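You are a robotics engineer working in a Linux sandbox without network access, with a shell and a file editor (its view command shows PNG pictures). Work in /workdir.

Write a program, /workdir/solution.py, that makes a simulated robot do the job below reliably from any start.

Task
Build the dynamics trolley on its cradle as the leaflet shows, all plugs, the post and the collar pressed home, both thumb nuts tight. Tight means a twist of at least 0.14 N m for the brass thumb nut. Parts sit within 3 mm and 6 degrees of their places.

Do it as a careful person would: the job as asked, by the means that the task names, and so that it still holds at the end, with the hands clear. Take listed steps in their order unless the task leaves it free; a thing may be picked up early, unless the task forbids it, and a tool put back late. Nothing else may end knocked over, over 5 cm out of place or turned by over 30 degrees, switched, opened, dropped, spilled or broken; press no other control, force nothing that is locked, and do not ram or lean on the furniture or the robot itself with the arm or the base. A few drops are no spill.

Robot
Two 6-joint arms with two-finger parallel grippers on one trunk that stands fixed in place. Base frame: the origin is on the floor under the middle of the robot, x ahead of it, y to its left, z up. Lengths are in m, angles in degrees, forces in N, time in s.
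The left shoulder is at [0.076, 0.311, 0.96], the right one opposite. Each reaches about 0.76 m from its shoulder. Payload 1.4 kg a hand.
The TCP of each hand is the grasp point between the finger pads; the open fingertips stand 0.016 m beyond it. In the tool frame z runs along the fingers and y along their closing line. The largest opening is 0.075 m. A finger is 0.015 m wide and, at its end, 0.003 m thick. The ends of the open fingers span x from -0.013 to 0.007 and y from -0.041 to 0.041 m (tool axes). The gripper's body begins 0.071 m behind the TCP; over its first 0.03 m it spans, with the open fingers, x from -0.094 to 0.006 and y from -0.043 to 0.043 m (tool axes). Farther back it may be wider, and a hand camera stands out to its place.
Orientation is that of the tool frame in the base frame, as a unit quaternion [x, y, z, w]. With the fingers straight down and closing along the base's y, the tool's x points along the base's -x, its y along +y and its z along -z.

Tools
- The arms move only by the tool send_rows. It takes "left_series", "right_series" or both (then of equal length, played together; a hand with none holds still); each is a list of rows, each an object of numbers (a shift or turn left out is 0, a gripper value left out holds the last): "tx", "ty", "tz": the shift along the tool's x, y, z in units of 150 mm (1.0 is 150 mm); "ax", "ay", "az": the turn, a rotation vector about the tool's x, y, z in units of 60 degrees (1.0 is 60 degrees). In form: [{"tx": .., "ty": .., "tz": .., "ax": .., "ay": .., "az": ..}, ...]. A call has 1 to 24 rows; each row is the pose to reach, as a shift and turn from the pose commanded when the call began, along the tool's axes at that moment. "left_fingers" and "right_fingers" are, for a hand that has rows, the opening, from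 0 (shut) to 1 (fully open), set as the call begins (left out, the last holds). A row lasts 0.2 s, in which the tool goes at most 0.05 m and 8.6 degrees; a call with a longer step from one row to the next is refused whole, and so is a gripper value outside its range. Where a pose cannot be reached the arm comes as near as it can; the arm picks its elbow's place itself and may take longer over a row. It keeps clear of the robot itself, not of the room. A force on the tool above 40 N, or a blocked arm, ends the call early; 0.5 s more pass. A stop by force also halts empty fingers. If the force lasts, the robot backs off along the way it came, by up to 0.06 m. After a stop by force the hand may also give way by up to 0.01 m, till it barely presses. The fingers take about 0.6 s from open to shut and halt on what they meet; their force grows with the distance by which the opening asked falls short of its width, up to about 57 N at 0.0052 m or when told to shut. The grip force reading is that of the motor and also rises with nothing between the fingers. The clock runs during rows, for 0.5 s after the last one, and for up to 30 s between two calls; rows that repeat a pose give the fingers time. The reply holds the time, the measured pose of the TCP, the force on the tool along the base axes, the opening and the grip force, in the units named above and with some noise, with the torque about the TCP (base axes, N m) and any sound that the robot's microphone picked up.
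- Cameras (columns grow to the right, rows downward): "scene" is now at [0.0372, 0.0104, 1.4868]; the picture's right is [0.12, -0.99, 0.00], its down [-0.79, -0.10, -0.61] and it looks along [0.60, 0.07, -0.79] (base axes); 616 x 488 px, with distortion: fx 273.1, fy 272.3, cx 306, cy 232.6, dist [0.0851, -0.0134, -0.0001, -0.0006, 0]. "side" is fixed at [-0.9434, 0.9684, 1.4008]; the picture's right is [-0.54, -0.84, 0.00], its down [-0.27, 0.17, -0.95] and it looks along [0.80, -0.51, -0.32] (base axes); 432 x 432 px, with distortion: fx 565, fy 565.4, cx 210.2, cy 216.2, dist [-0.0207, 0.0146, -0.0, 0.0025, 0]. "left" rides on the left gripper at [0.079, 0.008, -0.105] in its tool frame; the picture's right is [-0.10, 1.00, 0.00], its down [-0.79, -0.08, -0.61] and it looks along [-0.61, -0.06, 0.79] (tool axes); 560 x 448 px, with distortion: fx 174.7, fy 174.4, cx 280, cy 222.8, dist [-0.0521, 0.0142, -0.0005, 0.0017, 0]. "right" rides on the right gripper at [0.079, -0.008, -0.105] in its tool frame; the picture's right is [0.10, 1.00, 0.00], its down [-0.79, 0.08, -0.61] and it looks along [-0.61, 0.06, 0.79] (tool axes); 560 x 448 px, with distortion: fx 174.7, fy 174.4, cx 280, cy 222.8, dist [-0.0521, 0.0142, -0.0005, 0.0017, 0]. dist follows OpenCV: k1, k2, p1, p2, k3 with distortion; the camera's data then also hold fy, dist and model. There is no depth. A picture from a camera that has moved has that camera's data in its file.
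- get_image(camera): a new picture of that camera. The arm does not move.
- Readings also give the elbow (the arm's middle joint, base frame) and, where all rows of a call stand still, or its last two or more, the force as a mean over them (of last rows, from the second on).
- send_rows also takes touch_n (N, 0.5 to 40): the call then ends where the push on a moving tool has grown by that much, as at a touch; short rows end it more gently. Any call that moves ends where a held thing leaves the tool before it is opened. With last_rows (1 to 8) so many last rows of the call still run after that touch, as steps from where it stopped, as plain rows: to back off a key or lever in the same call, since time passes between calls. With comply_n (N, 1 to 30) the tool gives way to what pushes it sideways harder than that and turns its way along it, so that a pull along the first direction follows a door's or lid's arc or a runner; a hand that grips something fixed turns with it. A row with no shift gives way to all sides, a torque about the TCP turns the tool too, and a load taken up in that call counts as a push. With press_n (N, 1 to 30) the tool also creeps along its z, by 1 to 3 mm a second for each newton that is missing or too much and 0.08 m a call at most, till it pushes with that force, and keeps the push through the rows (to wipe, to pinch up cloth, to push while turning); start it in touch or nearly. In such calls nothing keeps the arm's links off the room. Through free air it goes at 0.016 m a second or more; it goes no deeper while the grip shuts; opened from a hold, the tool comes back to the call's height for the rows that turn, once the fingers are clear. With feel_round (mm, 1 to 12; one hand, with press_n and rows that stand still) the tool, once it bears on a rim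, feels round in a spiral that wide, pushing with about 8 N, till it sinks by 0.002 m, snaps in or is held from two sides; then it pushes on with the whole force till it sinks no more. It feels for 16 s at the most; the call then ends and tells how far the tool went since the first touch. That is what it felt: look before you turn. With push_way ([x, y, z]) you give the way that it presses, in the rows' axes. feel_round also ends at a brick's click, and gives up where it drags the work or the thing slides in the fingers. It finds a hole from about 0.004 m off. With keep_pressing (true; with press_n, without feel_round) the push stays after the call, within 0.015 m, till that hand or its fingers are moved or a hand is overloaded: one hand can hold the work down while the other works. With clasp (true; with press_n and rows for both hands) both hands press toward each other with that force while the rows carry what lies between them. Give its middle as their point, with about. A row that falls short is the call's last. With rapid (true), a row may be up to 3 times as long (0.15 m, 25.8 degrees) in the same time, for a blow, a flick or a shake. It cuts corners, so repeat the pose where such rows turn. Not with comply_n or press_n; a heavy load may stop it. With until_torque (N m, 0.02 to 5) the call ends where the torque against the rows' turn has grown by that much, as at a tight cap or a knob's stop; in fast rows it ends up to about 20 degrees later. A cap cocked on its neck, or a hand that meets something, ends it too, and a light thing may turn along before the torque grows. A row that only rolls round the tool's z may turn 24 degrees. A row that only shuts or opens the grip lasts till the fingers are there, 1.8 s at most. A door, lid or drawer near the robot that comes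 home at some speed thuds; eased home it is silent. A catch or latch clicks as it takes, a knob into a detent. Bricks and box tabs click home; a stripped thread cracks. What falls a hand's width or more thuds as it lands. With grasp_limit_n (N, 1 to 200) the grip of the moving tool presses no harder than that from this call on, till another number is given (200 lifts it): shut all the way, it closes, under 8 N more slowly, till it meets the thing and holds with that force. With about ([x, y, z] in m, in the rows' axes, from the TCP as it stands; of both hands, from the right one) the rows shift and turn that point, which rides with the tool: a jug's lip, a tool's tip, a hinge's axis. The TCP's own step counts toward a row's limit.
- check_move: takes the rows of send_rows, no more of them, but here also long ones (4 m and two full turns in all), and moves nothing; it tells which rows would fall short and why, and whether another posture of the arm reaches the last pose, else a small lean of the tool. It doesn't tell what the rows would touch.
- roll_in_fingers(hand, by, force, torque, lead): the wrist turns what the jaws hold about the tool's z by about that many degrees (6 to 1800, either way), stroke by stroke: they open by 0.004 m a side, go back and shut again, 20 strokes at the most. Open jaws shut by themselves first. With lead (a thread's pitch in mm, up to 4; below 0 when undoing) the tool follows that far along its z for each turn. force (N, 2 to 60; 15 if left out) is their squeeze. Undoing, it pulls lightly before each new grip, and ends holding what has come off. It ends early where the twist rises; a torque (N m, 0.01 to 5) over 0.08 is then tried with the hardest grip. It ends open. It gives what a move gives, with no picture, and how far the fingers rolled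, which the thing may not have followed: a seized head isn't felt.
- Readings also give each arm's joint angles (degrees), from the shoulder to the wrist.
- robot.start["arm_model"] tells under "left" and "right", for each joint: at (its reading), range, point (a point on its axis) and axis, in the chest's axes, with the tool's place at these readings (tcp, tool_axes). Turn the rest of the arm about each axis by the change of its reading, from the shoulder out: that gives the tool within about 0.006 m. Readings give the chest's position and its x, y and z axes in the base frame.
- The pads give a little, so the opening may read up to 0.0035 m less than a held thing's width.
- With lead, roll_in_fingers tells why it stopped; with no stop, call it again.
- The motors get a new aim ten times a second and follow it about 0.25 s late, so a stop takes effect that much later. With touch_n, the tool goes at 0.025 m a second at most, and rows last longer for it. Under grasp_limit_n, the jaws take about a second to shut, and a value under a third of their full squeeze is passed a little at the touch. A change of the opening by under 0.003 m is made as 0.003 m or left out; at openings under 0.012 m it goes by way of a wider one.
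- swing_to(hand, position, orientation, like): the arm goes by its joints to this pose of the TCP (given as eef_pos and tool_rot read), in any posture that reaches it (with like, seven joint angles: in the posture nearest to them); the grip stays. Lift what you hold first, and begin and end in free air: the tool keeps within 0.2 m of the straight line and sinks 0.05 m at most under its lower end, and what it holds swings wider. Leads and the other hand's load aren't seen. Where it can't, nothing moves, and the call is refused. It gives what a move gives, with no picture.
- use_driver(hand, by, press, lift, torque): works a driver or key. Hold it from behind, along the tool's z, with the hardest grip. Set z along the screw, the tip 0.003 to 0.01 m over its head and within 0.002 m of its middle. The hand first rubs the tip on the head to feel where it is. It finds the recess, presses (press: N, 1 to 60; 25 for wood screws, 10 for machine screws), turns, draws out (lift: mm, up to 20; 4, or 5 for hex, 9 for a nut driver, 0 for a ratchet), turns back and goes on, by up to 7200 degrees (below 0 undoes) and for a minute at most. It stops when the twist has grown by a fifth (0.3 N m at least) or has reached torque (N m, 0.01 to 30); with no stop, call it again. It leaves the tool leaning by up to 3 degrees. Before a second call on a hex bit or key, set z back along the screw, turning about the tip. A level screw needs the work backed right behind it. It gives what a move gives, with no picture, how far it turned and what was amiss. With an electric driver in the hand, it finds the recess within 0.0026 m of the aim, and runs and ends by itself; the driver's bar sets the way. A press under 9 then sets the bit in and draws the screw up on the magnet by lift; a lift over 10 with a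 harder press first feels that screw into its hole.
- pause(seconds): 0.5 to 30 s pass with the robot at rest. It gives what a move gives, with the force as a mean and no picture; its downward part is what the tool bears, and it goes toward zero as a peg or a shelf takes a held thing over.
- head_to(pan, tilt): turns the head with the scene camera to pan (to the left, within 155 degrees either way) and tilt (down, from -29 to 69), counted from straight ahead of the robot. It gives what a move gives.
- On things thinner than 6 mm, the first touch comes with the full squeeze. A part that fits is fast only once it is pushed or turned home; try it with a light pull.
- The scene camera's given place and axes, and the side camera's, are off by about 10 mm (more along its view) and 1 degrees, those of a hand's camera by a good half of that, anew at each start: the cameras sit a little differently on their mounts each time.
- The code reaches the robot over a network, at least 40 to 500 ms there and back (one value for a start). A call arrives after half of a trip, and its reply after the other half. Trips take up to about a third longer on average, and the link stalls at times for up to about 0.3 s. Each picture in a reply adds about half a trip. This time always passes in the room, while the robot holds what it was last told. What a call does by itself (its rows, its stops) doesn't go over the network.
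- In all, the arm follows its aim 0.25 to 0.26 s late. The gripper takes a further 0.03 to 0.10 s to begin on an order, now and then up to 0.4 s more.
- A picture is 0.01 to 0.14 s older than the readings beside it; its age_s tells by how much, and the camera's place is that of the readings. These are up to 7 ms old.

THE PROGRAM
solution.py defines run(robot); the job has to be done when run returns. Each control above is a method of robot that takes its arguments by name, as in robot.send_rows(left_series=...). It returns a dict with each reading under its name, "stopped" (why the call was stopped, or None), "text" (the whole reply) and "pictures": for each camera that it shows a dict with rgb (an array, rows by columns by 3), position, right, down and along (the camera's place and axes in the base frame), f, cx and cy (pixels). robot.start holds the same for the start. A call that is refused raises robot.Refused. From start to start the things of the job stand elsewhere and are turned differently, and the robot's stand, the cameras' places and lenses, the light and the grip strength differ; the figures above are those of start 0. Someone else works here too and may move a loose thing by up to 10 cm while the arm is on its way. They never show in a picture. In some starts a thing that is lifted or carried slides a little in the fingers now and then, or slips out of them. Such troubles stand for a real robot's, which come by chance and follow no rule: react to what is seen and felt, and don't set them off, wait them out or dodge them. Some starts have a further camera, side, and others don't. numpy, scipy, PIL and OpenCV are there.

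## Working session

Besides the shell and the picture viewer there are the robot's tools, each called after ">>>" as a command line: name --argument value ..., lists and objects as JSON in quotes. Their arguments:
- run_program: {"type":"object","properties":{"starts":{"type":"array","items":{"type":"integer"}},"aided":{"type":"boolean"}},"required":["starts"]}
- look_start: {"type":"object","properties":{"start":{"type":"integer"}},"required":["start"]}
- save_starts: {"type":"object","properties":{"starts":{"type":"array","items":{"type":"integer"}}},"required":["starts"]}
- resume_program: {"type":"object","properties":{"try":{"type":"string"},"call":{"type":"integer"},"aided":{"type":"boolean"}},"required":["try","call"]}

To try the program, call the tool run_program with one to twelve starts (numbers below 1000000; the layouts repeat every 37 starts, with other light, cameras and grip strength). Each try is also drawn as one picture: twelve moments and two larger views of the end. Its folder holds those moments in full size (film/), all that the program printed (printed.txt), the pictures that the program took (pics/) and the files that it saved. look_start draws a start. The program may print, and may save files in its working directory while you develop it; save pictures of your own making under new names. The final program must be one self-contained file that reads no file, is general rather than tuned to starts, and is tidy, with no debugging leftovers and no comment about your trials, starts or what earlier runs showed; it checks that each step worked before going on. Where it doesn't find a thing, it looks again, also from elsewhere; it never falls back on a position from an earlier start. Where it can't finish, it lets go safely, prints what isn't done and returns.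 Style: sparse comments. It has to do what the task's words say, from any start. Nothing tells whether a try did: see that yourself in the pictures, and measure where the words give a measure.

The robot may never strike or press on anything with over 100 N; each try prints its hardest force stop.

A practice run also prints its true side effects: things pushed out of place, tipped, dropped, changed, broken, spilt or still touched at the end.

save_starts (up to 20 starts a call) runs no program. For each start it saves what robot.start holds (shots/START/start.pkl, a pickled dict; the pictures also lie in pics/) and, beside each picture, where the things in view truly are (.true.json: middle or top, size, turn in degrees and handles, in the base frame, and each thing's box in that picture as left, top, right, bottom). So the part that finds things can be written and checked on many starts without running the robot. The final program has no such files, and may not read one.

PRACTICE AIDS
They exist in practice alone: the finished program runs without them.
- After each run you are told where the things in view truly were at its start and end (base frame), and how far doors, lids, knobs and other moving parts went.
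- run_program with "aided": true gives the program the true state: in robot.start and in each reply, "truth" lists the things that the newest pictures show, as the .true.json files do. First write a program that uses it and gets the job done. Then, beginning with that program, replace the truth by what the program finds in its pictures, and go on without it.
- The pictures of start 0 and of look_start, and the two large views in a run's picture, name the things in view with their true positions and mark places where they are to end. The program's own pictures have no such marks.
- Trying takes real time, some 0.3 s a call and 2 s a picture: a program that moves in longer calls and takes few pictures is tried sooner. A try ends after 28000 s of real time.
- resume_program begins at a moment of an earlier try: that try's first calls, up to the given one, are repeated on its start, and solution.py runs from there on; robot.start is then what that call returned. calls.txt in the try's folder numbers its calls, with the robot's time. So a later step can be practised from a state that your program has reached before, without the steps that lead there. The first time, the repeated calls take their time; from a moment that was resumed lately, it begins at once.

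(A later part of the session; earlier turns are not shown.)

```bash
cd /workdir; cat src/j_build.py | head -330
```

```text
class Handler(Planner):
    """Picks parts up, passes them on and lays them down."""

    def holder(self, part):
        return part.parent if part.parent in self.hands else None

    def grip_on(self, part):
        hand = part.parent
        return Grip(hand, inv(part.local), hand.width)

    def way_out(self, hand, tool, width):
        """An opening, and the direction in which the open fingers get clear most freely."""
        options, back = [], -tool[:3, 2]
        inward = unit((hand.chain.points[0] - tool[:3, 3]) * (1, 1, 0))
        for play, way in itertools.product((PLAY, PLAY + 4, PLAY + 10), unit(np.array([EZ, EZ + back, back, back + 0.6 * inward]))):
            opening = min(max(width + play, 13), 75)
            tools = np.array([at(*way * d) @ tool for d in range(0, 46, 5)])
            gaps = self.gaps(tools, hand_points(hand.name, opening), 7)
            options.append((gaps.min() + 0.5 * gaps.mean() + 0.3 * min(hand.room(tools).min(), 8), opening, way))
        return max(options, key=lambda option: option[0])[1:]

    def let_go(self, hand):
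        hand.held = None
        opening, way = self.way_out(hand, hand.pose, max(hand.width, hand.opening - PLAY))
        self.relax(hand, opening)
        self.slide(hand, at(*way * 40) @ hand.pose, 8)

    def back_off(self, hand, part):
        """Leaves a part to the other hand."""
        hand.held = None
        self.relax(hand, max(hand.width + PLAY, hand.opening, 13))
        self.slide(hand, hand.pose @ at(z=-35 - stand_off(part, Grip(hand, inv(part.pose) @ hand.pose, 0))), 8)

    def shut(self, hand, part, width, squeeze):
        self.relax(hand, 0, grasp_limit_n=squeeze)
        hand.width, hand.emptied = width, False
        for _ in range(3):
            if hand.opening > width + 1:
                self.relax(hand)
        if not self.grips_something(hand) or hand.opening > width + 2:
            part.missed.append(part.middle)
            raise Trouble(f'the {hand.name} fingers missed the {part.name}')

    @staticmethod
    def grips_something(hand):
        return hand.opening > hand.width - 4.5 and not (hand.emptied and hand.opening < 3)

    def advance(self, part, grip, way, distance):
        """Lines the open fingers up with a part, and goes along the way to that distance from the grip."""
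        hand, tool, slack = grip.hand, part.pose @ grip.pose, 2.5 if distance else 1.2
        near = at(*way * ((hand.pose - tool)[:3, 3] @ way)) @ tool
        self.settle(hand, near, apply(near, (0, 0, 12)), spread((slack, slack, 2 * slack), 1.25 * slack), 3)
        self.slide(hand, at(*way * distance) @ tool, 6, free=False)

    def close_on(self, part, grip, way):
        hand, tool = grip.hand, part.pose @ grip.pose
        part.failed.append(grip.pose)
        self.advance(part, grip, way, 0)
        for slack in (spread((0.9, 0.9, 0.8), 1.5), spread(2.2, 3.5)):
            if self.settle(hand, tool, apply(tool, (0, 0, 12)), slack, 4) * slack[0] > 2.2:
                self.relax(hand)
            if np.abs((tool - hand.pose) @ (0, 0, 12, 1)).max() < 3.4 and angle(tool, hand.pose) < 6:
                break
        else:
            raise Trouble(f'the {hand.name} fingers do not get to the {part.name}')
        self.shut(hand, part, grip.width, 200)
        part.failed.pop()
        hand.held = part

    def approach(self, part, grip):
        """Brings the open fingers close to a part that stands still and makes sure that it is there; returns their way out."""
        hand, tool = grip.hand, part.pose @ grip.pose
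        opening, way = self.way_out(hand, tool, grip.width)
        near = min(stand_off(part, grip, way @ tool[:3, :3]), 38)
        self.travel(hand, at(*way * (near + 25)) @ tool, opening)
        score = self.look(hand, *self.surroundings(part), part).get(part, 0)
        if score >= part.kind.shows:
            self.advance(part, grip, way, near)
            if self.look(hand, *self.surroundings(part), part).get(part, score) > score - 0.45:
                return way
        raise Trouble(f'the {part.name} is not where it was')

    def grasp(self, part, grip):
        self.close_on(part, grip, self.approach(part, grip))
        part.loosen(spread((0.4, 0.4, 0.1), (0.3, 0.3, 1)))
        self.look(grip.hand, *self.surroundings(part), part)
        part.rested, part.slid = part.pose, False
        part.attach(grip.hand)
        part.loosen(spread(0.25, 0.7))
        self.draw_out(part)
        self.slide(grip.hand, at(z=32) @ grip.hand.pose, 6, free=False)
        part.loosen(spread((0.5, 0.1, 0.5), (0.3, 1.5, 0.3)), grip.hand.pose)

    def draw_out(self, part):
        """Lifts a plug that was pressed in vain by a little. If it holds back or the trolley comes along, it is set down again."""
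        hand, start, seat = self.holder(part), self.holder(part).pose, part.carrier.pose @ part.place
        if not part.forced or norm((part.pose - seat)[:3, 3]) > 25:
            return
        self.slide(hand, at(z=part.travel + 6) @ start, 4, free=False)
        saved = self.belief.save()
        self.chassis.loosen(spread((2, 2, 5), (3, 3, 1)))
        self.look(hand, *self.family(self.cradle))
        dragged = (part.carrier.pose @ part.place - seat)[2, 3] > 4
        self.belief.restore(saved)
        part.forced = part.stuck = dragged or (hand.pose - start)[2, 3] < 0.5 * (part.travel + 6)
        if part.stuck:
            self.slide(hand, start, 4, free=False)
            self.chassis.loosen(spread((1.5, 1.5, 1), (0.7, 0.7, 1)))
            raise Trouble(f'the {part.name} is stuck')

    def shift_board(self, way, whim):
        """Slides the emptied board over the table by the stand in its middle."""
        knob, board = self.knob, self.knob.parent
        hand, (poses, widths, costs, *_) = self.nearest_hands(knob.middle)[0], knob.kind.grips
        stand = Stand(self, hand, knob, knob.pose, poses, widths, 24, 1)
        stand.costs[hand.room(at(*way) @ stand.tools) < 8] = np.inf
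        chosen = stand.choice(costs + whim * self.belief.random.random(len(costs)), 1)
        if not chosen:
            raise Trouble('no hand can shift the board')
        grip = Grip(hand, inv(knob.pose) @ stand.best(chosen[0])[1], widths[chosen[0]])
        self.close_on(knob, grip, self.approach(knob, grip))
        start, lead = hand.pose, 0
        try:
            for _ in range(4):
                self.slide(hand, at(*way + lead) @ start, 6, free=False)
                short = (way - (hand.pose - start)[:3, 3]) * (1, 1, 0)
                if norm(short) < 8:
                    break
                lead = np.clip(lead + short, -40, 40)
            self.relax(hand)
        finally:
            moved = (hand.pose - start)[:3, 3] * (1, 1, 0)
            board.put(self.table, at(*moved) @ board.local, spread((6, 6, 0.2), (0.05, 0.05, 5)))
        self.let_go(hand)
        self.look_over(hand, board)

    def draw_near(self, card, whim):
        """Draws the card's board closer if the arms are too short to take the card by its faces."""
        poses, widths, *_ = card.kind.grips
        middle, inward = card.parent.pose[:3, 3], -card.parent.pose[:3, 1]
        pulls = [pull for pull in range(20, 140, 10) if (middle + pull * inward)[0] > max(self.table.shape.low[0, 0] + 45, 355)]

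        def room(pull):
            stands = [Stand(self, hand, card, at(*pull * inward) @ card.pose, poses, widths, 32, 1) for hand in self.hands]
            return max(stand.room[stand.costs < np.inf].max(initial=0) for stand in stands)

        if pulls and room(0) < 22:
            self.shift_board(next((pull for pull in pulls if room(pull - 8) > 28), pulls[-1]) * inward, whim)

    def put_back(self, attempt=0):
        """Returns the board to where it stood, if it has been drawn closer."""
        board = self.knob.parent

        def way():
            return (self.cradle.pose @ board.place - board.pose)[:3, 3] * (1, 1, 0)

        if board.place is None:
            return
        if norm(way()) > 15:
            self.shift_board(way(), 0.5 * attempt)
        if norm(way()) > 22:
            raise Trouble('the board is not back in its place')

    def study(self, eyes, part, *others, trust=1):
        """Looks at a held part and at other things, and follows the part if it has slid in the fingers."""
        hand = self.holder(part)
        if not self.grips_something(hand):
            raise Trouble(f'the {part.name} slipped out')
        for eye in eyes:
            self.look(eye, *(body for body in others if body is not eye))
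        swings = (0.4, 0.5, 0.7) if part.kind.pressed else (0.4, 1.5, 4)
        guesses = [(part.local, spread((shift, 0.1, shift), (0.2, swing, 0.2))) for shift, swing in zip((0.15, 2, 5), swings)]
        if part.kind.shows > 0:
            guesses += [(at(z=10) @ turn(EY, a) @ at(z=-10) @ part.local, spread((4, 0.1, 4), (0.2, 10, 0.2))) for a in (-20, 20, -45, 45)]
        if self.locate(part, eyes, guesses, hand.pose, trust) < 0.15 and len(eyes) > 1 and hand.opening < 3:
            hand.emptied = True
            raise Trouble(f'the {part.name} does not show in the fingers')

    @staticmethod
    def widest(part, grip):
        """How far the fingers may open to take a part from the other hand."""
        openings = np.clip(grip.width + PLAY + np.array([9, 6, 3, 0]), 13, 75)
        tools = part.pose @ grip.pose @ np.array([[at(z=-z)] for z in range(0, 41, 8)])
        points = apply(tools, hand_points(grip.hand.name, openings))
        gaps = np.min([body.shape.distance(apply(inv(body.pose), points), 4) for body in (part, part.parent)], (0, 1, 3))
        return openings[np.argmax(gaps > gaps[-1] - 0.2)]

    def hand_over(self, part, grip):
        giver, taker = self.holder(part), grip.hand
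        pose = self.meeting(part, self.grip_on(part), grip)
        if pose is None:
            raise Trouble(f'the hands cannot meet at the {part.name}')
        near, opening = stand_off(part, grip), self.widest(part, grip)
        waiting = grip.pose @ at(z=-25 - near)
        self.travel(giver, pose @ inv(part.local))
        if self.route(taker, taker.joints(pose @ waiting)) is None:
            self.travel(taker, pose @ waiting, opening)
            self.travel(giver, pose @ inv(part.local), shoo=False)
        self.travel(taker, part.pose @ waiting, opening, shoo=False)
        self.study([giver, taker], part, *self.on_table(), *self.hands)
        if self.hands_gap(self.grip_on(part), grip) < 1:
            raise Trouble(f'the {part.name} has slid in the fingers')
        self.advance(part, grip, -taker.pose[:3, 2], near)
        self.study([giver, taker], part, *self.on_table(), *self.hands)
        self.close_on(part, grip, -taker.pose[:3, 2])
        part.loosen(spread(0.3, 1))
        self.look(giver, part)
        self.look(taker, part)
        part.attach(taker)
        self.back_off(giver, part)
        part.loosen(spread(0.3, 1))
        self.study([taker, giver], part)

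    def set_down(self, part):
        """Lays a held part on a free spot of the table."""
        hand, kind = self.holder(part), part.kind
        near = self.table.shape.low[0, 0] + 70
        spots = np.array([(near + x, y, TABLE) for x in range(0, 150, 20) for y in range(-240, 241, 30)], float)
        free = self.gaps(np.eye(4), spots[:, None] + 12 * EZ, 150, [self.table]) - kind.shape.radius
        spots = spots[np.argsort(-np.minimum(free, 40) - 0.03 * hand.side * spots[:, 1])[:8]]
        rests = [rest @ same for rest in resting_poses(kind) for same in kind.same]
        hanging = turn(EY, 180) @ part.local
        rests.append(at(*-apply(hanging, kind.shape.centre) * (1, 1, 0)) @ hanging)
        points, options = np.vstack([self.load_points(hand), hand_points(hand.name, hand.opening + PLAY)]), []
        for rest in rests:
            tool = rest @ inv(part.local)
            tool = at(z=0.5 - apply(tool, points)[:, 2].min()) @ tool
            drop = apply(tool @ part.local, kind.shape.corners)[:, 2].min()
            tools = np.array([at(*spot) @ turn(EZ, yaw) @ tool for spot in spots for yaw in range(0, 360, 20)])
            room = np.minimum(hand.room(tools), hand.room(at(z=40) @ tools))
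            rolls = kind.round and abs(rest[2, 2]) < 0.5
            costs = 0.3 * drop + tool[2, 2] + 3 * (rest is rests[-1]) + 2 * rolls - 0.03 * np.minimum(room, 25)
            options += [(cost, T) for cost, T in zip(costs[room > 6], tools[room > 6])]
        for _, tool in sorted(options, key=lambda option: option[0])[:300]:
            if self.gaps(tool, points, 12, [self.table]) >= 12:
                self.travel(hand, at(z=35) @ tool)
                self.slide(hand, tool, 5, free=False)
                part.attach(self.table)
                return self.let_go(hand)
        raise Trouble(f'there is no room to lay the {part.name} down')


class Fitter(Handler):
    """Sets held parts into their seats."""

    # In N: down, aside and outward.
    PUSHES = ((11, 0, 0), (15, 0, 0), (15, 3, 0), (15, -3, 0), (19, 0, 0), (19, 4, 0), (19, -4, 0), (19, 0, 4), (19, 0, -4),
              (22, 0, 0), (22, 4, 0), (22, -4, 0), (25, 0, 0), (28, 0, 0))

    def watch(self, hand, part, tool, around):
        """Takes the free hand's camera to where it sees a part, held with that tool pose, from another side; returns that hand."""
        other, point = self.other(hand), apply(tool @ part.local, part.shape.centre)
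        self.send(other, [other.aim], 13)
        tools, sights, lengths = self.viewpoints(other, point, 130, 0.03)
        own = unit(point - (tool @ hand.mount)[:3, 3])
        merits = norm(np.cross(sights, own)) * norm(sights[:, :2]) ** 0.5 / lengths
        if part.kind.thin:
            merits *= (sights @ tool[:3, 1]) ** 2
        points = apply(tools, np.vstack([hand_points(other.name, other.opening, False), (-44, 0, -150), (-44, 0, -200)]))
        merits *= (other.side * (points[..., 1] - point[1])).min(1) > -45
        for q in (hand.q, hand.joints(tool)):
            merits *= hand.shape.distance(apply(inv(hand.pose_at(q)), points), 25).min(1) >= 25
            merits *= norm(points[:, :, None] - hand.spheres(q)[8:]).min((1, 2)) > 70
        bodies, found = self.bodies(), []
        wanted = [bodies.index(b) for b in around + [part]]
        for k in np.argsort(-merits)[:min(np.count_nonzero(merits), 300)]:
            q = other.joints(tools[k])
            if (all(norm(sights[k] - sights[j]) > 0.15 for _, j in found)
                    and all(self.arms_gap(other, q, p, 22) >= 22 for p in (hand.q, hand.joints(tool)))
                    and self.clearance(other, [q], 20)[0] >= 20):
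                scene = [(b.shape, tools[k] if b is other else b.pose) for b in bodies]
                outline = Outline(other.picture, tools[k] @ other.camera.local, scene, wanted)
                mine = outline.body == wanted[-1]
                near = ~mine & (norm(outline.points - point) < 60)
                found.append((merits[k] * np.sqrt(mine.sum() * near.sum()) * lengths[k] ** 0.5, k))
                if len(found) == 10:
                    break
        for _, k in sorted(found, reverse=True):
            path = self.route(other, other.joints(tools[k]), 0)
            if path:
                self.follow(other, path)
                return [other]
        return []

    def examine(self, part):
        """Shows a held part to the other hand's camera in free air, since it may have slid or swung between the pads."""
        hand = self.holder(part)
        spot = at(max(self.cradle.pose[0, 3] - 150, 330), 40 * hand.side, 950)
        tools = np.array([spot @ turn(EY, 180 - pitch) for pitch in range(0, 61, 15)])
        tool = tools[hand.room(tools).argmax()]
        self.travel(hand, tool)
        eyes = [hand] + self.watch(hand, part, tool, [hand])
        for eye in eyes:
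            self.look(eye, *self.on_table(), self.other(eye))
        before, fits = self.belief.save(), []
        for swing in range(-75, 76, 15) if part.kind.thin else (-10, 0, 10):
            self.belief.restore(before)
            guess = at(z=10) @ turn(EY, swing) @ at(z=-10) @ part.local, spread((3, 0.1, 3), (0.2, 7, 0.2))
            fits.append((self.locate(part, eyes, [guess], hand.pose) - 0.001 * abs(swing), self.belief.save()))
        self.belief.restore(max(fits, key=lambda fit: fit[0])[1])
        self.study(eyes, part)

    def offset(self, part):
        """The part's shift off its seat along the world's axes, and its angle to it."""
        seats = part.carrier.pose @ part.place @ part.kind.same
        seat = seats[np.argmax((seats[:, :3, :3] * part.pose[:3, :3]).sum((1, 2)))]
        turned = rotvec(seat[:3, :3].T @ part.pose[:3, :3])
        return part.pose[:3, 3] - seat[:3, 3], np.degrees(norm(turned[:2] if part.kind.round else turned))

    def height(self, part):
        return self.offset(part)[0][2]

    def lengthwise(self, part):
        return abs(self.offset(part)[0] @ part.carrier.pose[:3, 0])

    def is_started(self, part):
        shift, degrees = self.offset(part)
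        return norm(shift[:2]) < 5 and degrees < 20 and shift[2] < part.travel - 2.3

    def is_home(self, part):
        shift, degrees = self.offset(part)
        if part.kind.thin and self.lengthwise(part) > 2.3:
            return False
        return norm(shift[:2]) < 4 and degrees < 6 and shift[2] < (1.5 if part.kind.pressed else 3)

    def release(self, part):
        hand = self.holder(part)
        part.attach(part.carrier)
        self.let_go(hand)
```

```bash
cd /workdir; cat src/j_build.py | tail -n +331
```

```text
    def insert(self, part):
        """Carries a held part to its seat and works it in; returns the hands that have it in view."""
        hand, grip = self.holder(part), self.grip_on(part)
        stand = Stand(self, hand, part, part.carrier.pose @ part.place, grip.pose[None], np.array([grip.width]), part.travel + 10, 1, True)
        cost, tool = stand.best(0)
        if cost == np.inf:
            raise Trouble(f'the {part.name} cannot be set in with this grip')
        part.place = inv(part.carrier.pose) @ tool @ part.local
        self.travel(hand, at(z=part.travel + 17) @ tool)
        eyes = [hand] + self.watch(hand, part, tool, self.family(part.carrier))
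        self.study(eyes, part, *self.family(self.cradle))
        for _ in (self.tip_in if part.kind.corner.any() else self.peck)(part, eyes):
            if self.has_entered(part):
                if part.kind.pressed:
                    return self.press_home(part)
                if self.lower_home(part):
                    if part.kind.thin:
                        self.centre(part, eyes)
                    return eyes
            self.lift_off(part)
        raise Trouble(f'the {part.name} does not go in')

    def feelers(self, part, way=(0, 0)):
        """Joint moves that take a held part 1 mm up, to the side and along, each of which can be made while it rests on something."""
        J, joints = self.holder(part).jacobian((part.carrier.pose @ part.place)[:3, 3]), np.eye(6)
        up = joints[1] / J[2, 1]
        options = [(joints[j] - up * J[2, j]) * sign for j in (2, 3) for sign in BOTH]
        along = max((move for move in options if J[:2] @ move @ way >= 0),
                    key=lambda move: norm(J[:2] @ move) / (abs(move[1]) * (1 if move[1] * up[1] < 0 else 4) + 0.1))
        moves = np.array([up, joints[0] / norm(J[:2, 0]), along / norm(J[:2] @ along)])
        return moves, moves[1:] @ J[:2].T

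    def sink(self, part, height):
        """Brings a held part to a height with the shoulder alone, which does not go astray at a touch."""
        hand = self.holder(part)
        change = self.feelers(part)[0][0] * (height - self.height(part))
        self.follow(hand, [hand.q + change / 2, hand.q + change], free=False)

    def lift_off(self, part):
        hand = self.holder(part)
        if self.height(part) < part.travel - 7:
            self.slide(hand, at(z=part.travel - self.height(part)) @ hand.pose, 4, free=False)
        self.sink(part, part.travel + 7 + 4 * part.kind.corner.any())
        part.loosen(spread((0.2, 0.05, 0.2), (0.1, 0.5, 0.1)), hand.pose)

    def hovering(self, part, askew):
        """The tool's pose from which the shoulder alone lowers a part to its seat, or askew to it."""
        hand, up = self.holder(part), self.feelers(part)[0][0]
        touching = at(z=part.travel) @ part.carrier.pose @ part.place @ askew @ inv(part.local)
        return hand.pose_at(hand.nearest(touching) + (6 + 2 * part.kind.corner.any()) * up)

    def line_up(self, part, eyes, trust, askew=np.eye(4)):
        self.slide(self.holder(part), self.hovering(part, askew), 5, free=False)
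        self.study(eyes, part, *self.family(self.cradle), trust=trust)

    def lower(self, part, askew=np.eye(4)):
        hand, tool = self.holder(part), self.hovering(part, askew)
        if norm((tool - hand.pose)[:3, 3]) > 4:
            self.slide(hand, tool, 5, free=False)
        self.settle(hand, tool, (tool @ part.local)[:3, 3], spread((0.55, 0.55, 1.8), 1.0), 6)
        self.sink(part, part.travel - 4.5)
        if self.height(part) > part.travel + 7:
            part.local, part.slid = inv(hand.pose) @ at(z=part.travel - self.height(part)) @ part.pose, True
            raise Trouble(f'the {part.name} touches too soon')

    def peck(self, part, eyes):
        """Lowers a part at one place after another, the likeliest first, sweeps it sideways there and yields."""
        hand = self.holder(part)
        outward = unit((part.pose[:3, 3] - hand.chain.points[0]) * (1, 1, 0))
        axes = np.array([outward, np.cross(EZ, outward)])
        places = np.stack(np.mgrid[-9:9.1:0.25, -9:9.1:0.25], -1)
        # The part may have slid along the pads unseen.
        closing = axes @ unit(hand.pose[:3, 1] * (1, 1, 0))
        part.tries += 1
        odds = fresh = bell(norm(places) / min(0.7 + 0.8 * part.tries, 3.5)) + 0.06 * bell(places @ closing / 1.3) * bell(norm(places) / 4.5)

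        def swept(place):
            radial, sideways = np.moveaxis(places - place, -1, 0)
            return 0.8 * bell(radial / part.kind.play) * bell((sideways / 3) ** 3)

        seen = part.local
        for k in range(12):
            if k % 4 == 0:
                self.line_up(part, eyes, k == 0)
                odds, seen = fresh if norm((part.local - seen)[:3, 3]) > 2 else odds, part.local
            best = places.reshape(-1, 2)[cv2.filter2D(odds, -1, swept(0), borderType=cv2.BORDER_CONSTANT).argmax()]
            part.local = at(*-best @ axes @ hand.pose[:3, :3]) @ seen
            self.lower(part)
            odds = odds * (1 - swept(best + (outward @ self.offset(part)[0], 0)))
            self.sweep(part)
            yield
            part.local = seen

    def has_dropped(self, part):
        return self.height(part) < part.travel - (5 if part.kind.pressed else 3.5)

    def sweep(self, part, span=5.5):
        """Bears lightly on a part and draws it to both sides with the first joint alone, till it drops or is held."""
        hand, (moves, ways) = self.holder(part), self.feelers(part)
        bearing = self.push_aim(hand, -0.8 * EZ, part.pose[:3, 3])

        def draw_to(lead):
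            aim = bearing + (lead - start) * moves[1]
            self.send(hand, [(hand.aim + aim) / 2, aim])
            return ways[0] @ self.offset(part)[0][:2]

        start = place = ways[0] @ self.offset(part)[0][:2]
        last = 0
        for way in BOTH:
            lead = place + 2.5 * way
            while span - way * place > 0.4 and abs(lead - place) < 14 and not self.has_dropped(part):
                lead += way * np.clip(span - way * place, 1.2, 2.5)
                place, last = draw_to(lead), way
        if last:
            draw_to(place - 6 * last)

    def square_up(self, block):
        """Takes in that a block lies flat against the pads."""
        side = block.local[:3, np.abs(block.local[1, :3]).argmax()]
        tilt = np.cross(side * np.sign(side[1]), EY)
        A = twist_map(block.local) @ self.belief.between(block, block.parent)
        self.belief.learn(A[3::2], tilt[::2], np.radians([0.15, 0.15]))

    def tip_in(self, part, eyes):
        """Lowers a block with one corner low, draws it along till the walls stop that corner and yields, time after time."""
        seat, along = part.carrier.pose @ part.place, self.feelers(part)[1][1]
        ahead = np.copysign(1, along @ seat[:2, :2])
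        for k, yaw in enumerate((0, 1.2, -1.2, 0, 2.4, -2.4, 3.6, -3.6)):
            askew = at(*-2.2 * ahead) @ turn(EZ, yaw) @ part.kind.rocked(*ahead)
            self.line_up(part, eyes, k < 2, askew)
            self.square_up(part)
            self.lower(part, askew)
            self.zigzag(part, along, 6.5 + k // 3)
            yield

    def zigzag(self, part, along, span, strokes=8):
        hand, (moves, ways) = self.holder(part), self.feelers(part, along)
        start, drag, lag = ways[1] @ self.offset(part)[0][:2], 3.0, 0.0
        for k in range(1, strokes + 1):
            if self.height(part) < part.travel - 4.5:
                break
            way = (-1) ** k
            goal = np.array([2.8 * way, start + span * k / strokes])
            gap = goal - ways @ self.offset(part)[0][:2]
            change = np.array([-5, gap[0] + way * drag, max(gap[1] + lag, 0)]) @ moves
            self.send(hand, [hand.q + hand.bias + change + np.sign(change) * hand.friction(hand.q)] * 2)
            gap = goal - ways @ self.offset(part)[0][:2]
            drag, lag = np.clip(drag + 0.6 * way * gap[0], 0, 12), np.clip(lag + 0.6 * gap[1], -2, 8)

    def gauge(self, part):
        """The height of a held part over its seat, from a picture, since a load bends the arm beyond its readings.

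        It is infinite if the part is beside the seat."""
        hand, saved = self.holder(part), self.belief.save()
        hand.loosen()
        self.look(hand, *self.family(self.cradle))
        shift = self.offset(part)[0]
        self.belief.restore(saved)
        aside = shift @ part.carrier.pose[:3, part.kind.thin:2]
        return shift[2] if norm(aside) < 4 + 2 * part.kind.corner.any() else np.inf

    def has_entered(self, part):
        if part.kind.pressed or self.height(part) > part.travel - 4.5:
            self.push(self.holder(part), -(6 if part.kind.pressed else 2.5) * EZ, part.pose[:3, 3])
        return self.height(part) < part.travel - 2 and self.gauge(part) < part.travel - 2.3

    def slide_home(self, part):
        self.slide(self.holder(part), at(z=-1) @ part.carrier.pose @ part.place @ inv(part.local), 4, free=False)

    def lower_home(self, part):
        """Takes a loose part that has entered down to its seat; returns whether it got there."""
        hand = self.holder(part)
        for again in (False, True):
            self.slide_home(part)
            if again:
                self.sweep(part)
            self.push(hand, -3 * EZ, part.pose[:3, 3])
            if self.gauge(part) < part.kind.falls + 0.5:
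                self.relax(hand)
                return True
        return False

    def centre(self, card, eyes):
        """Shifts the card along its slot till it stands in the middle."""
        hand = self.holder(card)
        for _ in range(5):
            self.study(eyes, card, *self.family(self.cradle))
            if self.lengthwise(card) < 1.2:
                break
            tool = at(z=3) @ card.carrier.pose @ card.place @ inv(card.local)
            self.slide(hand, tool, 4, free=False)
            self.settle(hand, tool, (tool @ card.local)[:3, 3], spread((0.6, 0.6, 2), 2), 3)

    def press_home(self, part):
        hand = self.holder(part)
        other = self.other(hand)
        if self.height(part) > 7:
            self.slide_home(part)
        if np.abs(other.q - other.home).max() > 0.1:
            self.travel(other, other.home, shoo=False)
        # A block would swing in the fingers under a harder push, and is left to the fingertips.
        self.press(hand, part, part.pose[:3, 3], self.PUSHES if part.kind.round else self.PUSHES[:4])
        if not part.snapped:
            part.loosen(spread((0.7, 0.2, 1.5), (0.3, 2, 0.3)), hand.pose)
            self.study([hand], part, *self.family(self.cradle))
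            if not self.is_started(part):
                self.draw_out(part)
                raise Trouble(f'the {part.name} has come out of its seat')
        return [hand]

    def press(self, hand, part, point, pushes):
        """Pushes down on a part, ever harder, till it snaps home. Rocking frees it if it is wedged."""
        outward = unit((point - hand.chain.points[0]) * (1, 1, 0))

        def is_borne(force):
            # The arm counts as blocked when its aim lies too deep; a push that leans outward needs less depth.
            aim = self.push_aim(hand, force, point)
            depth = unstep(inv(hand.chain.pose(hand.q)) @ hand.chain.pose(aim))
            return norm(depth[:3]) < 215 and np.degrees(norm(depth[3:])) < 35 and hand.chain.room(aim, 19) > 1

        part.forced = True
        with contextlib.suppress(Trouble):
            for size, aside, out in pushes:
                forces = [(out + size * slant) * outward + aside * np.cross(EZ, outward) - size * EZ for slant in (0, 0.12, 0.25, -0.15)]
                force = next(filter(is_borne, forces), None)
                if force is None or part.snapped and size > 11 or norm(hand.force) > 35:
                    break
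                self.push(hand, force, point)
        for size in (1.5, 0):
            self.push(hand, -size * EZ, point)

    def poke(self, part, choice):
        """Presses a part that stands in its seat home with the fingertips."""
        top = (part.carrier.pose @ part.place)[:3, 3] + part.kind.shape.high[:, 2].max() * EZ
        opening, options = part.kind.poke, []
        leans = np.array([turn(EZ, yaw) @ turn(EY, 180 - lean) for yaw in range(0, 360, 15) for lean in range(-60, 61, 10)])
        ends = apply(leans, TIPS)
        lowest = np.where(np.abs(ends[:, :1, 2] - ends[:, 1:, 2]) < 1, ends.mean(1), ends[np.arange(len(ends)), ends[..., 2].argmin(1)])
        leans[:, :3, 3] = top - lowest
        for hand in self.hands:
            room = np.minimum(hand.room(leans), hand.room(at(z=30) @ leans))
            tools, room = leans[room > 0], room[room > 0]
            if len(tools):
                gaps = self.gaps(tools, hand_points(hand.name, opening), 5, [part])
                costs = 2 * tools[:, 2, 2] - 0.05 * np.minimum(room, 20) - 0.2 * gaps + 0.002 * norm(top - hand.chain.points[0])
                costs += 0.1 * np.abs(hand.joints(tools)[:, 5]) + 0.5 * choice * self.belief.random.random(len(costs))
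                options += [(cost, hand, T) for cost, T in zip(costs[gaps > 1.5], tools[gaps > 1.5])]
        if not options:
            raise Trouble(f'no fingertip gets at the {part.name}')
        _, hand, tool = min(options, key=lambda option: option[0])
        self.travel(hand, at(z=self.height(part) + 30) @ tool, 25)
        self.look(hand, *self.family(self.cradle))
        top_now = apply(part.pose, part.kind.shape.high[:, 2].max() * EZ)
        if not part.kind.round:
            top_now[:2] += np.clip(top - top_now, -3, 3)[:2]
        tool, point = at(*top_now - top) @ tool, apply(inv(tool), top)
        up = np.eye(6)[1] / hand.jacobian(top_now)[2, 1]
        ready = hand.pose_at(hand.nearest(tool) + 6 * up)
        self.slide(hand, ready, 6, opening=opening)
        self.settle(hand, ready, apply(ready, point), spread((0.8, 0.8, 2), 2.5), 4)
        self.follow(hand, [hand.q - 5 * up, hand.q - 10 * up], free=False)
        self.press(hand, part, apply(hand.pose, point), self.PUSHES)
        self.slide(hand, at(z=35) @ hand.pose, 8, free=False)
        self.relax(hand, 25)
        return hand

    def review(self, part, eyes):
        """Looks how a part has come to rest at its seat; returns how well it shows."""
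        self.chassis.loosen(spread((0.3, 0.3, 0.05), (0.05, 0.05, 0.2)))
        for eye in eyes:
            self.look(eye, *self.surroundings(part))
        guesses = [(part.local, spread((0.7, 0.7, 1.5), 2)), (part.place, spread(0.5, 1)), (part.local, spread(4, 8))]
        return self.locate(part, eyes, guesses[:3 if part.kind.shows > 0 else 2])

    def confirm(self, part, eyes, by_sight):
        """Sees that a part which has been let go is home, and presses it again if it has not snapped.

        With by_sight, a push fit counts as home without a snap if it looks so."""
        stuck, part.stuck = part.stuck, False
        score = 1 if part.snapped or not eyes else self.review(part, eyes)
        for choice in range(3):
            if stuck and not self.is_started(part):
                part.put(part.carrier, at(z=part.travel / 2) @ part.place, spread(1, 1))
            if part.kind.pressed and not part.snapped and self.is_started(part):
                hand = self.poke(part, choice)
                score = 1 if part.snapped else self.review(part, [hand])
        if part.kind.pressed:
            home = part.snapped or by_sight and self.is_home(part) and score > part.kind.shows
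        elif part.kind.thin:
            home = self.is_home(part) and score > 0.3
        else:
            home = self.is_home(part) or score < 0.3
        if not home:
            raise Trouble(f'the {part.name} is not home')
        part.put(part.carrier, part.place, spread(0.4, 0.5))
        part.seated = True
```

```bash
cd /workdir; cat src/i_plan.py src/c_view.py
```

```text
Grip = collections.namedtuple('Grip', 'hand pose width')
Grips = collections.namedtuple('Grips', 'poses widths costs plain overhangs')
PAD = np.array([(x, 0, z) for x in np.arange(-9.7, 5.6) for z in np.arange(-9.5, 16) if x > -4.5 - (16 - z)])
TIPS = np.array([(-4.7, 0, 16), (5.8, 0, 16)])
PLAY = 7.0


def make_grips(kind):
    """Tool poses in the part's frame with their widths and with costs that grow as the hold gets poorer.

    plain marks a thinned choice; overhangs tell how far beside a plug's pins the pads bear."""
    grips = []
    for frame, half, axes in kind.holds:
        for k, degrees, flip in itertools.product(map('xyz'.index, axes), range(0, 360, 10), BOTH):
            closing = flip * np.eye(3)[k]
            ahead = turn(np.eye(3)[k], degrees)[:3, :3] @ np.eye(3)[k - 1]
            facing = np.eye(4)
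            facing[:3, :3] = np.c_[np.cross(closing, ahead), closing, ahead]
            reach = np.abs(ahead) @ half
            depths = np.arange(min(reach + 2.5, 13), max(3 - reach, -13), -0.5)
            points = hand_points('left', 2 * half[k] + 4)
            points = points[(points[:, 2] > -25) | (np.arange(len(points)) % 5 == 0)]
            for aside in (1, -2, -5, 4) if len(depths) else ():
                tools = facing @ np.array([at(aside, 0, depth - 16) for depth in depths])
                deepest = bisect.bisect(tools, False, key=lambda T: kind.bulk.distance(apply(frame @ T, points), 3).min() > 1.2)
                for n, T in enumerate(tools[deepest::5 if reach < 9 else 7]):
                    pad = apply(T, PAD)
                    pad = pad[(np.abs(pad) <= np.maximum(half, 2.5)).all(1)]
                    if len(pad) >= 17 and kind.bulk.distance(apply(frame @ T, points), 3).min() > 1.2:
                        middle = apply(frame, pad.mean(0))
                        lever = np.cross(middle - kind.shape.centre, frame[:3, k]) * (1, 1, 1 if kind.flips else 0.3)
                        cost = 70 / len(pad) + 0.025 * norm(lever) + 0.05 * abs(aside - 1)
                        plain = degrees % 30 == 0 and aside == 1 and n % 2 == 0
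                        grips.append((frame @ T, 2 * half[k], cost, plain, norm(np.maximum(np.abs(middle[:2]) - kind.row, 0))))
    return Grips(*map(np.array, zip(*grips)))


def unlikeness(poses, others):
    """About how far, in mm, the pads lie apart in two poses of the tool."""
    return (np.abs(poses - others) * (25, 25, 25, 1)).max((-2, -1))


def stand_off(part, grip, back=-EZ):
    """How far the hand has to back away from a grip, along a direction in its own frame, to be clear of the part."""
    points = hand_points(grip.hand.name, 0)
    return next((d for d in range(18, 75, 4) if part.shape.distance(apply(grip.pose, points + d * back), 4).min() >= 4), 75)


class Stand:
    """How well a hand, with each of some grips, gets at a part in a given pose."""

    def __init__(self, cell, hand, part, pose, grips, widths, lift, strain, rocked=False):
        self.cell, self.hand, self.part, self.widths = cell, hand, part, widths
        self.lifts = np.array([at(z=z) for z in np.arange(0, lift + 8, 8.0)])
        self.tools = pose @ part.kind.same @ grips[:, None]
        room = np.minimum(hand.room(self.tools), hand.room(self.lifts[-1] @ self.tools))
        for x, y in itertools.product(BOTH, BOTH) if rocked and part.kind.corner.any() else ():
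            room = np.minimum(room, hand.room(self.lifts[-1] @ pose @ part.kind.rocked(x, y) @ inv(pose) @ self.tools) + 3)
        lean = np.degrees(np.arccos(np.clip(-self.tools[..., 2, 2], -1, 1)))
        q = np.nan_to_num(np.degrees(hand.joints(self.tools)))
        # A leaning tool and a stretched arm both make the hand soft and clumsy.
        costs = strain * ((lean / 40) ** 2 + 0.006 * np.maximum(60 - q[..., 2], 0) ** 2) + np.abs(q[..., 5]) / 300
        costs += 0.12 * np.maximum(16 - room, 0) + np.maximum(5 - room, 0)
        self.costs, self.room = np.where((room > -2) & (lean < 82), costs, np.inf), room
        i, s = np.nonzero(self.costs < np.inf)
        if len(i):
            gaps = cell.gaps(self.tools[i, s], hand_points(hand.name, widths[i] + PLAY, False), 5, [part])
            self.costs[i, s] += np.where(gaps > 0, 0.1 * (5 - gaps), np.inf)
        self.checked = np.zeros(self.costs.shape, bool)

    def best(self, i):
        """The cost and the tool's pose for one grip, after a close check of the clearance."""
        while True:
            s = self.costs[i].argmin()
            if self.checked[i, s] or self.costs[i, s] == np.inf:
                return self.costs[i, s], self.tools[i, s]
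            points = hand_points(self.hand.name, self.widths[i] + PLAY)
            gap = self.cell.gaps(self.lifts @ self.tools[i, s], points, 5, [self.part]).min()
            self.costs[i, s] += 0.1 * (5 - gap) ** 2 + 6 * max(1.3 - gap, 0) if gap > 0 else np.inf
            self.checked[i, s] = True

    def choice(self, extra, count):
        """The best grips here, no two alike."""
        found = []
        for i in np.argsort(self.costs.min(1) + extra):
            if len(found) >= count or self.costs[i].min() == np.inf:
                break
            if (unlikeness(self.tools[found, 0], self.tools[i, 0]) > 5.5).all() and self.best(i)[0] < np.inf:
                found.append(i)
        return found


class Planner(Finder):
    """Chooses the grips that bring a part to its seat, from hand to hand if need be."""

    HANDOVER = 3.0

    def plan(self, part, holding=None, whim=0.0):
        """Returns a cost and the grips in turn. holding is the grip in which the part already is; whim varies the choice."""
        kind, seat = part.kind, part.carrier.pose @ part.place
        poses, widths, costs, plain, overhangs = kind.grips
        costs = costs + whim * self.belief.random.random(len(costs))
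        for pose in part.failed:
            costs += unlikeness(poses[:, None], kind.same @ pose).min(1) < 9
        if holding:
            poses, widths = np.r_[poses, [holding.pose]], np.r_[widths, holding.width]
            costs, plain, overhangs = np.r_[costs, 0], np.r_[plain, False], np.r_[overhangs, 0]
        strain = 1.5 if kind.pressed else 1.0
        seats = {h: Stand(self, h, part, seat, poses, widths, part.travel + 10, strain, True) for h in self.hands}
        for stand in seats.values():
            stand.costs += 0.12 * overhangs[:, None]
        queue, order, starts, best = [], itertools.count(), {}, (np.inf, None)
        if holding:
            best = seats[holding.hand].best(len(poses) - 1)[0], [holding]
            starts[holding.hand] = [(0.0, len(poses) - 1, holding)]
        for hand in () if holding else self.hands:
            pick = Stand(self, hand, part, part.pose, poses, widths, 24, 0.5)

            def start(i):
                cost, tool = pick.best(i)
                return cost + costs[i], i, Grip(hand, inv(part.pose) @ tool, widths[i])

            floor = pick.costs.min(1) + seats[hand].costs.min(1) + costs
            for i in np.argsort(floor):
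                if floor[i] < best[0] and start(i)[0] + seats[hand].best(i)[0] < best[0]:
                    best = start(i)[0] + seats[hand].best(i)[0], [start(i)[2]]
            if best[0] > self.HANDOVER + 2:
                starts[hand] = [start(i) for i in pick.choice(costs, 70)]
        if best[0] < self.HANDOVER + 2:
            return best
        ends = {h: seats[h].choice(costs - 0.12 * overhangs, 90) for h in self.hands}
        least = {h: min([seats[h].best(i)[0] + costs[i] for i in ends[h]], default=np.inf) for h in self.hands}
        rest = {h: self.HANDOVER + min(least[self.other(h)], least[h] + self.HANDOVER + 0.4) for h in self.hands}
        for hand, options in starts.items():
            for cost, i, grip in options:
                heapq.heappush(queue, (cost + rest[hand], next(order), cost, i, [grip], False))
        middle = np.flatnonzero(plain & (costs < 1.6))
        same = kind.same[::2] if kind.round else kind.same
        done = set()
        while queue and queue[0][0] < best[0]:
            _, _, cost, i, chain, last = heapq.heappop(queue)
            grip = chain[-1]
            if not last and ((grip.hand, i) in done or len(done) >= 150):
                continue
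            if len(chain) > 1 and (self.hands_gap(*chain[-2:]) < 2.5 or self.meeting(part, *chain[-2:]) is None):
                continue
            if last:
                return cost, chain
            done.add((grip.hand, i))
            taker = self.other(grip.hand)
            others = np.union1d(middle if len(chain) < 3 else [], ends[taker]).astype(int)
            tools = same @ poses[others, None]
            gaps = self.rough_gaps(grip, taker, tools, widths[others])
            for n, j in enumerate(others):
                for s in np.argsort(-gaps[n])[:3]:
                    if gaps[n, s] > 2.5:
                        total = cost + self.HANDOVER + costs[j] + 0.15 * (8 - gaps[n, s])
                        longer = chain + [Grip(taker, tools[n, s], widths[j])]
                        if j in ends[taker]:
                            whole = total + seats[taker].best(j)[0]
                            heapq.heappush(queue, (whole, next(order), whole, j, longer, True))
                        if len(chain) < 3:
                            heapq.heappush(queue, (total + rest[taker], next(order), total, j, longer, False))
        return best

    @staticmethod
    def rough_gaps(grip, taker, tools, widths):
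        """Distances between a hand that grips and the other hand at many poses."""
        gaps = np.full(tools.shape[:2], -1.0)
        n, s = np.nonzero(tools[..., :3, 2] @ grip.pose[:3, 2] < 0.6)
        shape = hand_shape(grip.hand.name, round(grip.width + PLAY / 2))
        for fine, stride in ((False, 1), (True, 7)):
            if len(n):
                points = hand_points(taker.name, widths[n] + PLAY / 2, fine)[:, ::stride]
                gaps[n, s] = shape.distance(apply(inv(grip.pose) @ tools[n, s], points), 8).min(1)
                n, s = n[gaps[n, s] > 2.5], s[gaps[n, s] > 2.5]
        return gaps

    @staticmethod
    def hands_gap(first, second):
        """The least distance between two hands on one part, as either opens and backs away."""
        backing, least = np.array([at(z=-z) for z in (0, 10, 22, 40)]), 8
        for one, two in ((first, second), (second, first)):
            points = apply(inv(one.pose) @ two.pose @ backing, hand_points(two.hand.name, two.width + PLAY))
            least = min(least, hand_shape(one.hand.name, round(one.width)).distance(points, 8).min())
            if least < 2.5:
                break
        return least

    def meeting(self, part, giver, taker):
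        """A pose of the part over the free table at which both hands hold it at ease, or None."""
        random = np.random.default_rng(1)
        poses = np.tile(np.eye(4), (2500, 1, 1))
        poses[:, :3, :3] = Rotation.random(len(poses), random).as_matrix()
        poses[:, :3, 3] = random.uniform((-170, -60, 130), (-100, 60, 260), (len(poses), 3)) + self.cradle.pose[:3, 3] * (1, 0.5, 1)
        room = np.minimum(giver.hand.room(poses @ giver.pose), taker.hand.room(poses @ taker.pose))
        good = np.flatnonzero(room > 10)
        poses, room = poses[good], room[good]
        for grip in (giver, taker) if len(good) else ():
            room = np.minimum(room, grip.hand.room(poses @ grip.pose @ at(z=-25 - stand_off(part, grip))))
        for k in np.argsort(0.05 * poses[:, 2, 3] - np.minimum(room, 28))[:25]:
            tools = [poses[k] @ grip.pose for grip in (giver, taker)]
            free = min(self.gaps(T, hand_points(grip.hand.name, 75), 25, [part]) for T, grip in zip(tools, (giver, taker)))
            joints = giver.hand.joints(tools[0]), taker.hand.joints(tools[1])
            if room[k] > 10 and free >= 25 and self.arms_gap(giver.hand, *joints, 30, links_only=True) >= 20:
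                return poses[k]
        return None
def tone(rgb):
    """Log brightness and two log colour ratios; their differences ignore exposure and tint."""
    log = np.log(rgb + np.float32(14))
    return log @ np.array([[0.2, 0.9, -0.45], [0.25, -0.9, -0.45], [0.1, 0, 0.9]], np.float32)


def likeness(tones, colour):
    return np.exp(-0.5 * (((tones - tone(np.array(colour))) / (0.25, 0.16, 0.22)) ** 2).sum(-1))


def lookup(image, uv):
    flat = np.asarray(uv, np.float32).reshape(-1, 2)
    padded = np.zeros((len(flat) // 512 * 512 + 512, 2), np.float32)
    padded[:len(flat)] = flat
    out = cv2.remap(image, padded.reshape(-1, 512, 2), None, cv2.INTER_LINEAR, borderMode=cv2.BORDER_REPLICATE)
    return out.reshape(len(padded), -1)[:len(flat)].reshape(uv.shape[:-1] + (-1,))


class Picture:
    def __init__(self, data):
        self.rgb = np.asarray(data['rgb'], np.float32)
        self.f = np.array([data['f'], data.get('fy', data['f'])])
        self.middle = np.array([data['cx'], data['cy']])
        self.dist = np.array(data.get('dist', np.zeros(5)), float)
        self.size = np.array(self.rgb.shape[1::-1])
        self.stated = at(*np.array(data['position']) * 1000)
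        self.stated[:3, :3] = Rotation.from_matrix(np.c_[data['right'], data['down'], data['along']]).as_matrix()
        self._tones = {}

    def tones(self, blur):
        if blur not in self._tones:
            self._tones[blur] = tone(cv2.GaussianBlur(self.rgb, (0, 0), blur))
        return self._tones[blur]

    def project(self, points):
        """Pixels of points in the camera's frame."""
        z = np.maximum(points[..., 2], 1e-3)
        x, y = np.clip(points[..., 0] / z, -3, 3), np.clip(points[..., 1] / z, -3, 3)
        k1, k2, p1, p2, k3 = self.dist
        r2 = x * x + y * y
        s = np.minimum(r2, 5.0 if self.f[0] < 200 else 2.6)
        gain = 1 + s * (k1 + s * (k2 + s * k3))
        u = x * gain + 2 * p1 * x * y + p2 * (r2 + 2 * x * x)
        v = y * gain + 2 * p2 * x * y + p1 * (r2 + 2 * y * y)
        return np.stack([u, v], -1) * self.f + self.middle

    def rays(self, uv):
        K = np.array([[self.f[0], 0, self.middle[0]], [0, self.f[1], self.middle[1]], [0, 0, 1]])
        xy = cv2.undistortPoints(np.asarray(uv, float).reshape(-1, 1, 2), K, self.dist)[:, 0]
        return unit(np.c_[xy, np.ones(len(xy))])

    def slopes(self, camera, points):
        """Pixels of world points, and their change with a shift of the points."""
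        local = apply(inv(camera), points)
        uv = self.project(local)
        return uv, np.stack([self.project(local + 0.01 * e) - uv for e in camera[:3, :3]], -1) * 100

    def inside(self, uv, margin=3):
        return ((uv > margin) & (uv < self.size - 1 - margin)).all(-1)


class Outline:
    """The visible colour edges of some of the bodies, as a camera should show them."""

    def __init__(self, picture, camera, bodies, wanted, spacing=2.0, width=1.6):
        eye, back = camera[:3, 3], inv(camera)
        parts = []
        for b in wanted:
            shape, T = bodies[b]
            sight = shape.points - apply(inv(T), eye)
            facing = np.einsum('nkj,nj->nk', shape.faces, sight) < 0
            k = np.flatnonzero(np.where(shape.finish[shape.owner, 1] > 0, facing.any(1), facing[:, 0] != facing[:, 1]))
            local = apply(back @ T, shape.points[k])
            seen = (local[:, 2] > 15) & picture.inside(picture.project(local))
            k, local = k[seen], local[seen]
            ahead = picture.project(local + 0.01 * shape.tangents[k] @ (back @ T)[:3, :3].T)
            run = np.cumsum(norm(ahead - picture.project(local)) * 100 * shape.length[k]) / spacing
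            k = k[np.diff(np.floor(run), prepend=0) > 0]
            out = unit(np.cross(shape.tangents[k], sight[k]))
            out *= np.sign((out * shape.faces[k].sum(1)).sum(1))[:, None]
            R = T[:3, :3].T
            parts.append((np.full(len(k), b), shape.owner[k], *shape.finish[shape.owner[k]].T,
                          apply(T, shape.points[k]), shape.tangents[k] @ R, out @ R))
        body, owner, shiny, shade, points, tangents, out = map(np.concatenate, zip(*parts))
        uv, slope = picture.slopes(camera, points)
        along = unit(np.einsum('nij,nj->ni', slope, tangents))
        normal = np.c_[-along[:, 1], along[:, 0]]
        rate = np.einsum('ni,nij,nj->n', normal, slope, out)
        normal *= np.sign(rate)[:, None]
        offsets = np.array([-width, -0.4, 0.4, width])[:, None, None] / np.maximum(np.abs(rate), 0.05)[:, None]
        hit, solid, colour = cast(eye, unit(points + offsets * out - eye).reshape(-1, 3), bodies)
        hit, solid, colour = hit.reshape(4, -1), solid.reshape(4, -1), colour.reshape(4, -1, 3)
        inner, outer = 0.4 * colour[0] + 0.6 * colour[1], 0.6 * colour[2] + 0.4 * colour[3]
        keep = (hit[1] == body) & (solid[1] == owner) & (colour[:, :, 0] >= 0).all(0)
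        # At its rim a shiny piece shows what lies behind it, dimmed.
        mirrors = shiny > 0
        inner[mirrors] = 0.78 * outer[mirrors]
        keep &= np.where(mirrors, outer.mean(1) > 90, norm(tone(np.abs(colour[2])) - tone(np.abs(colour[1]))) + shade > 0.17)
        self.picture = picture
        self.body, self.points, self.shade = body[keep], points[keep], shade[keep].astype(np.float32)
        self.uv, self.slope, self.normal = uv[keep], slope[keep], normal[keep]
        self.inner, self.outer = inner[keep], outer[keep]
        self.contrast = tone(self.outer.astype(np.float32)) - tone(self.inner.astype(np.float32))

    def motion(self):
        """How each edge point's pixel follows a twist of its body about the world's origin."""
        return np.concatenate([self.slope, np.cross(self.points[:, None], self.slope)], 2)

    def contrasts(self, uv, blur, reach, pick=slice(None)):
        """The contrasts that the picture has at uv, and the nearest ones that the edges could have."""
        tones, shift = self.picture.tones(blur), self.normal[pick] * reach
        found = lookup(tones, uv + shift) - lookup(tones, uv - shift)
        wanted = np.broadcast_to(self.contrast[pick], found.shape).copy()
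        wanted[..., 0] += np.clip(found[..., 0] - wanted[..., 0], -self.shade[pick], self.shade[pick])
        return found, wanted

    def match(self, uv=None, blur=0.7, reach=1.5, pick=slice(None)):
        """Per edge point, from 1 where the picture has the expected contrast down to -1."""
        found, wanted = self.contrasts(self.uv[pick] if uv is None else uv, blur, reach, pick)
        squares = np.einsum('...i,...i->...', found, found) + np.einsum('...i,...i->...', wanted, wanted)
        return 2 * np.einsum('...i,...i->...', found, wanted) / (squares + 0.004 + 0.04 * self.shade[pick])

    def measure(self, uv, reach):
        """How far each edge lies from uv along its normal, in pixels, and a weight for that."""
        s = np.arange(-reach - 1.0, reach + 1.01, 0.5)
        side = np.c_[self.normal[:, 1], -self.normal[:, 0]][:, None] * 0.7
        line = uv[:, None] + s[:, None] * self.normal[:, None]
        rgb = sum(lookup(self.picture.rgb, line + k * side) for k in (-1, 0, 1)) / 3
        darker = self.contrasts(uv, 0.7, reach + 0.5)[1][:, :1] - self.contrast[:, :1]
        inner = (self.inner + 14) * np.exp(-darker / 0.55) - 14
        change, grey = self.outer - inner, unit(self.outer + inner)
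        way = change - 0.6 * grey * (change * grey).sum(1, keepdims=True)
        profile = np.einsum('nsc,nc->ns', rgb, way / ((way * change).sum(1, keepdims=True) + 1))
        rise = profile[:, 2:] - profile[:, :-2]
        mid = rise[:, 1:-1]
        peak = (mid >= rise[:, :-2]) & (mid >= rise[:, 2:])
        k = np.argmax(peak * np.minimum(mid, 0.6) * np.exp(-0.5 * (s[2:-2] / reach) ** 2), 1)
        n = np.arange(len(k))
        a, b, c = rise[n, k], rise[n, k + 1], rise[n, k + 2]
        offset = s[k + 2] + 0.25 * np.clip((a - c) / np.minimum(a - 2 * b + c, -1e-6), -1, 1)
        weight = peak[n, k] * np.clip(b / 0.2, 0, 1) * np.clip(b * norm(change) / 14, 0, 1)
        return offset, weight * np.clip(self.match(uv + offset[:, None] * self.normal) * 2, 0, 1)
```

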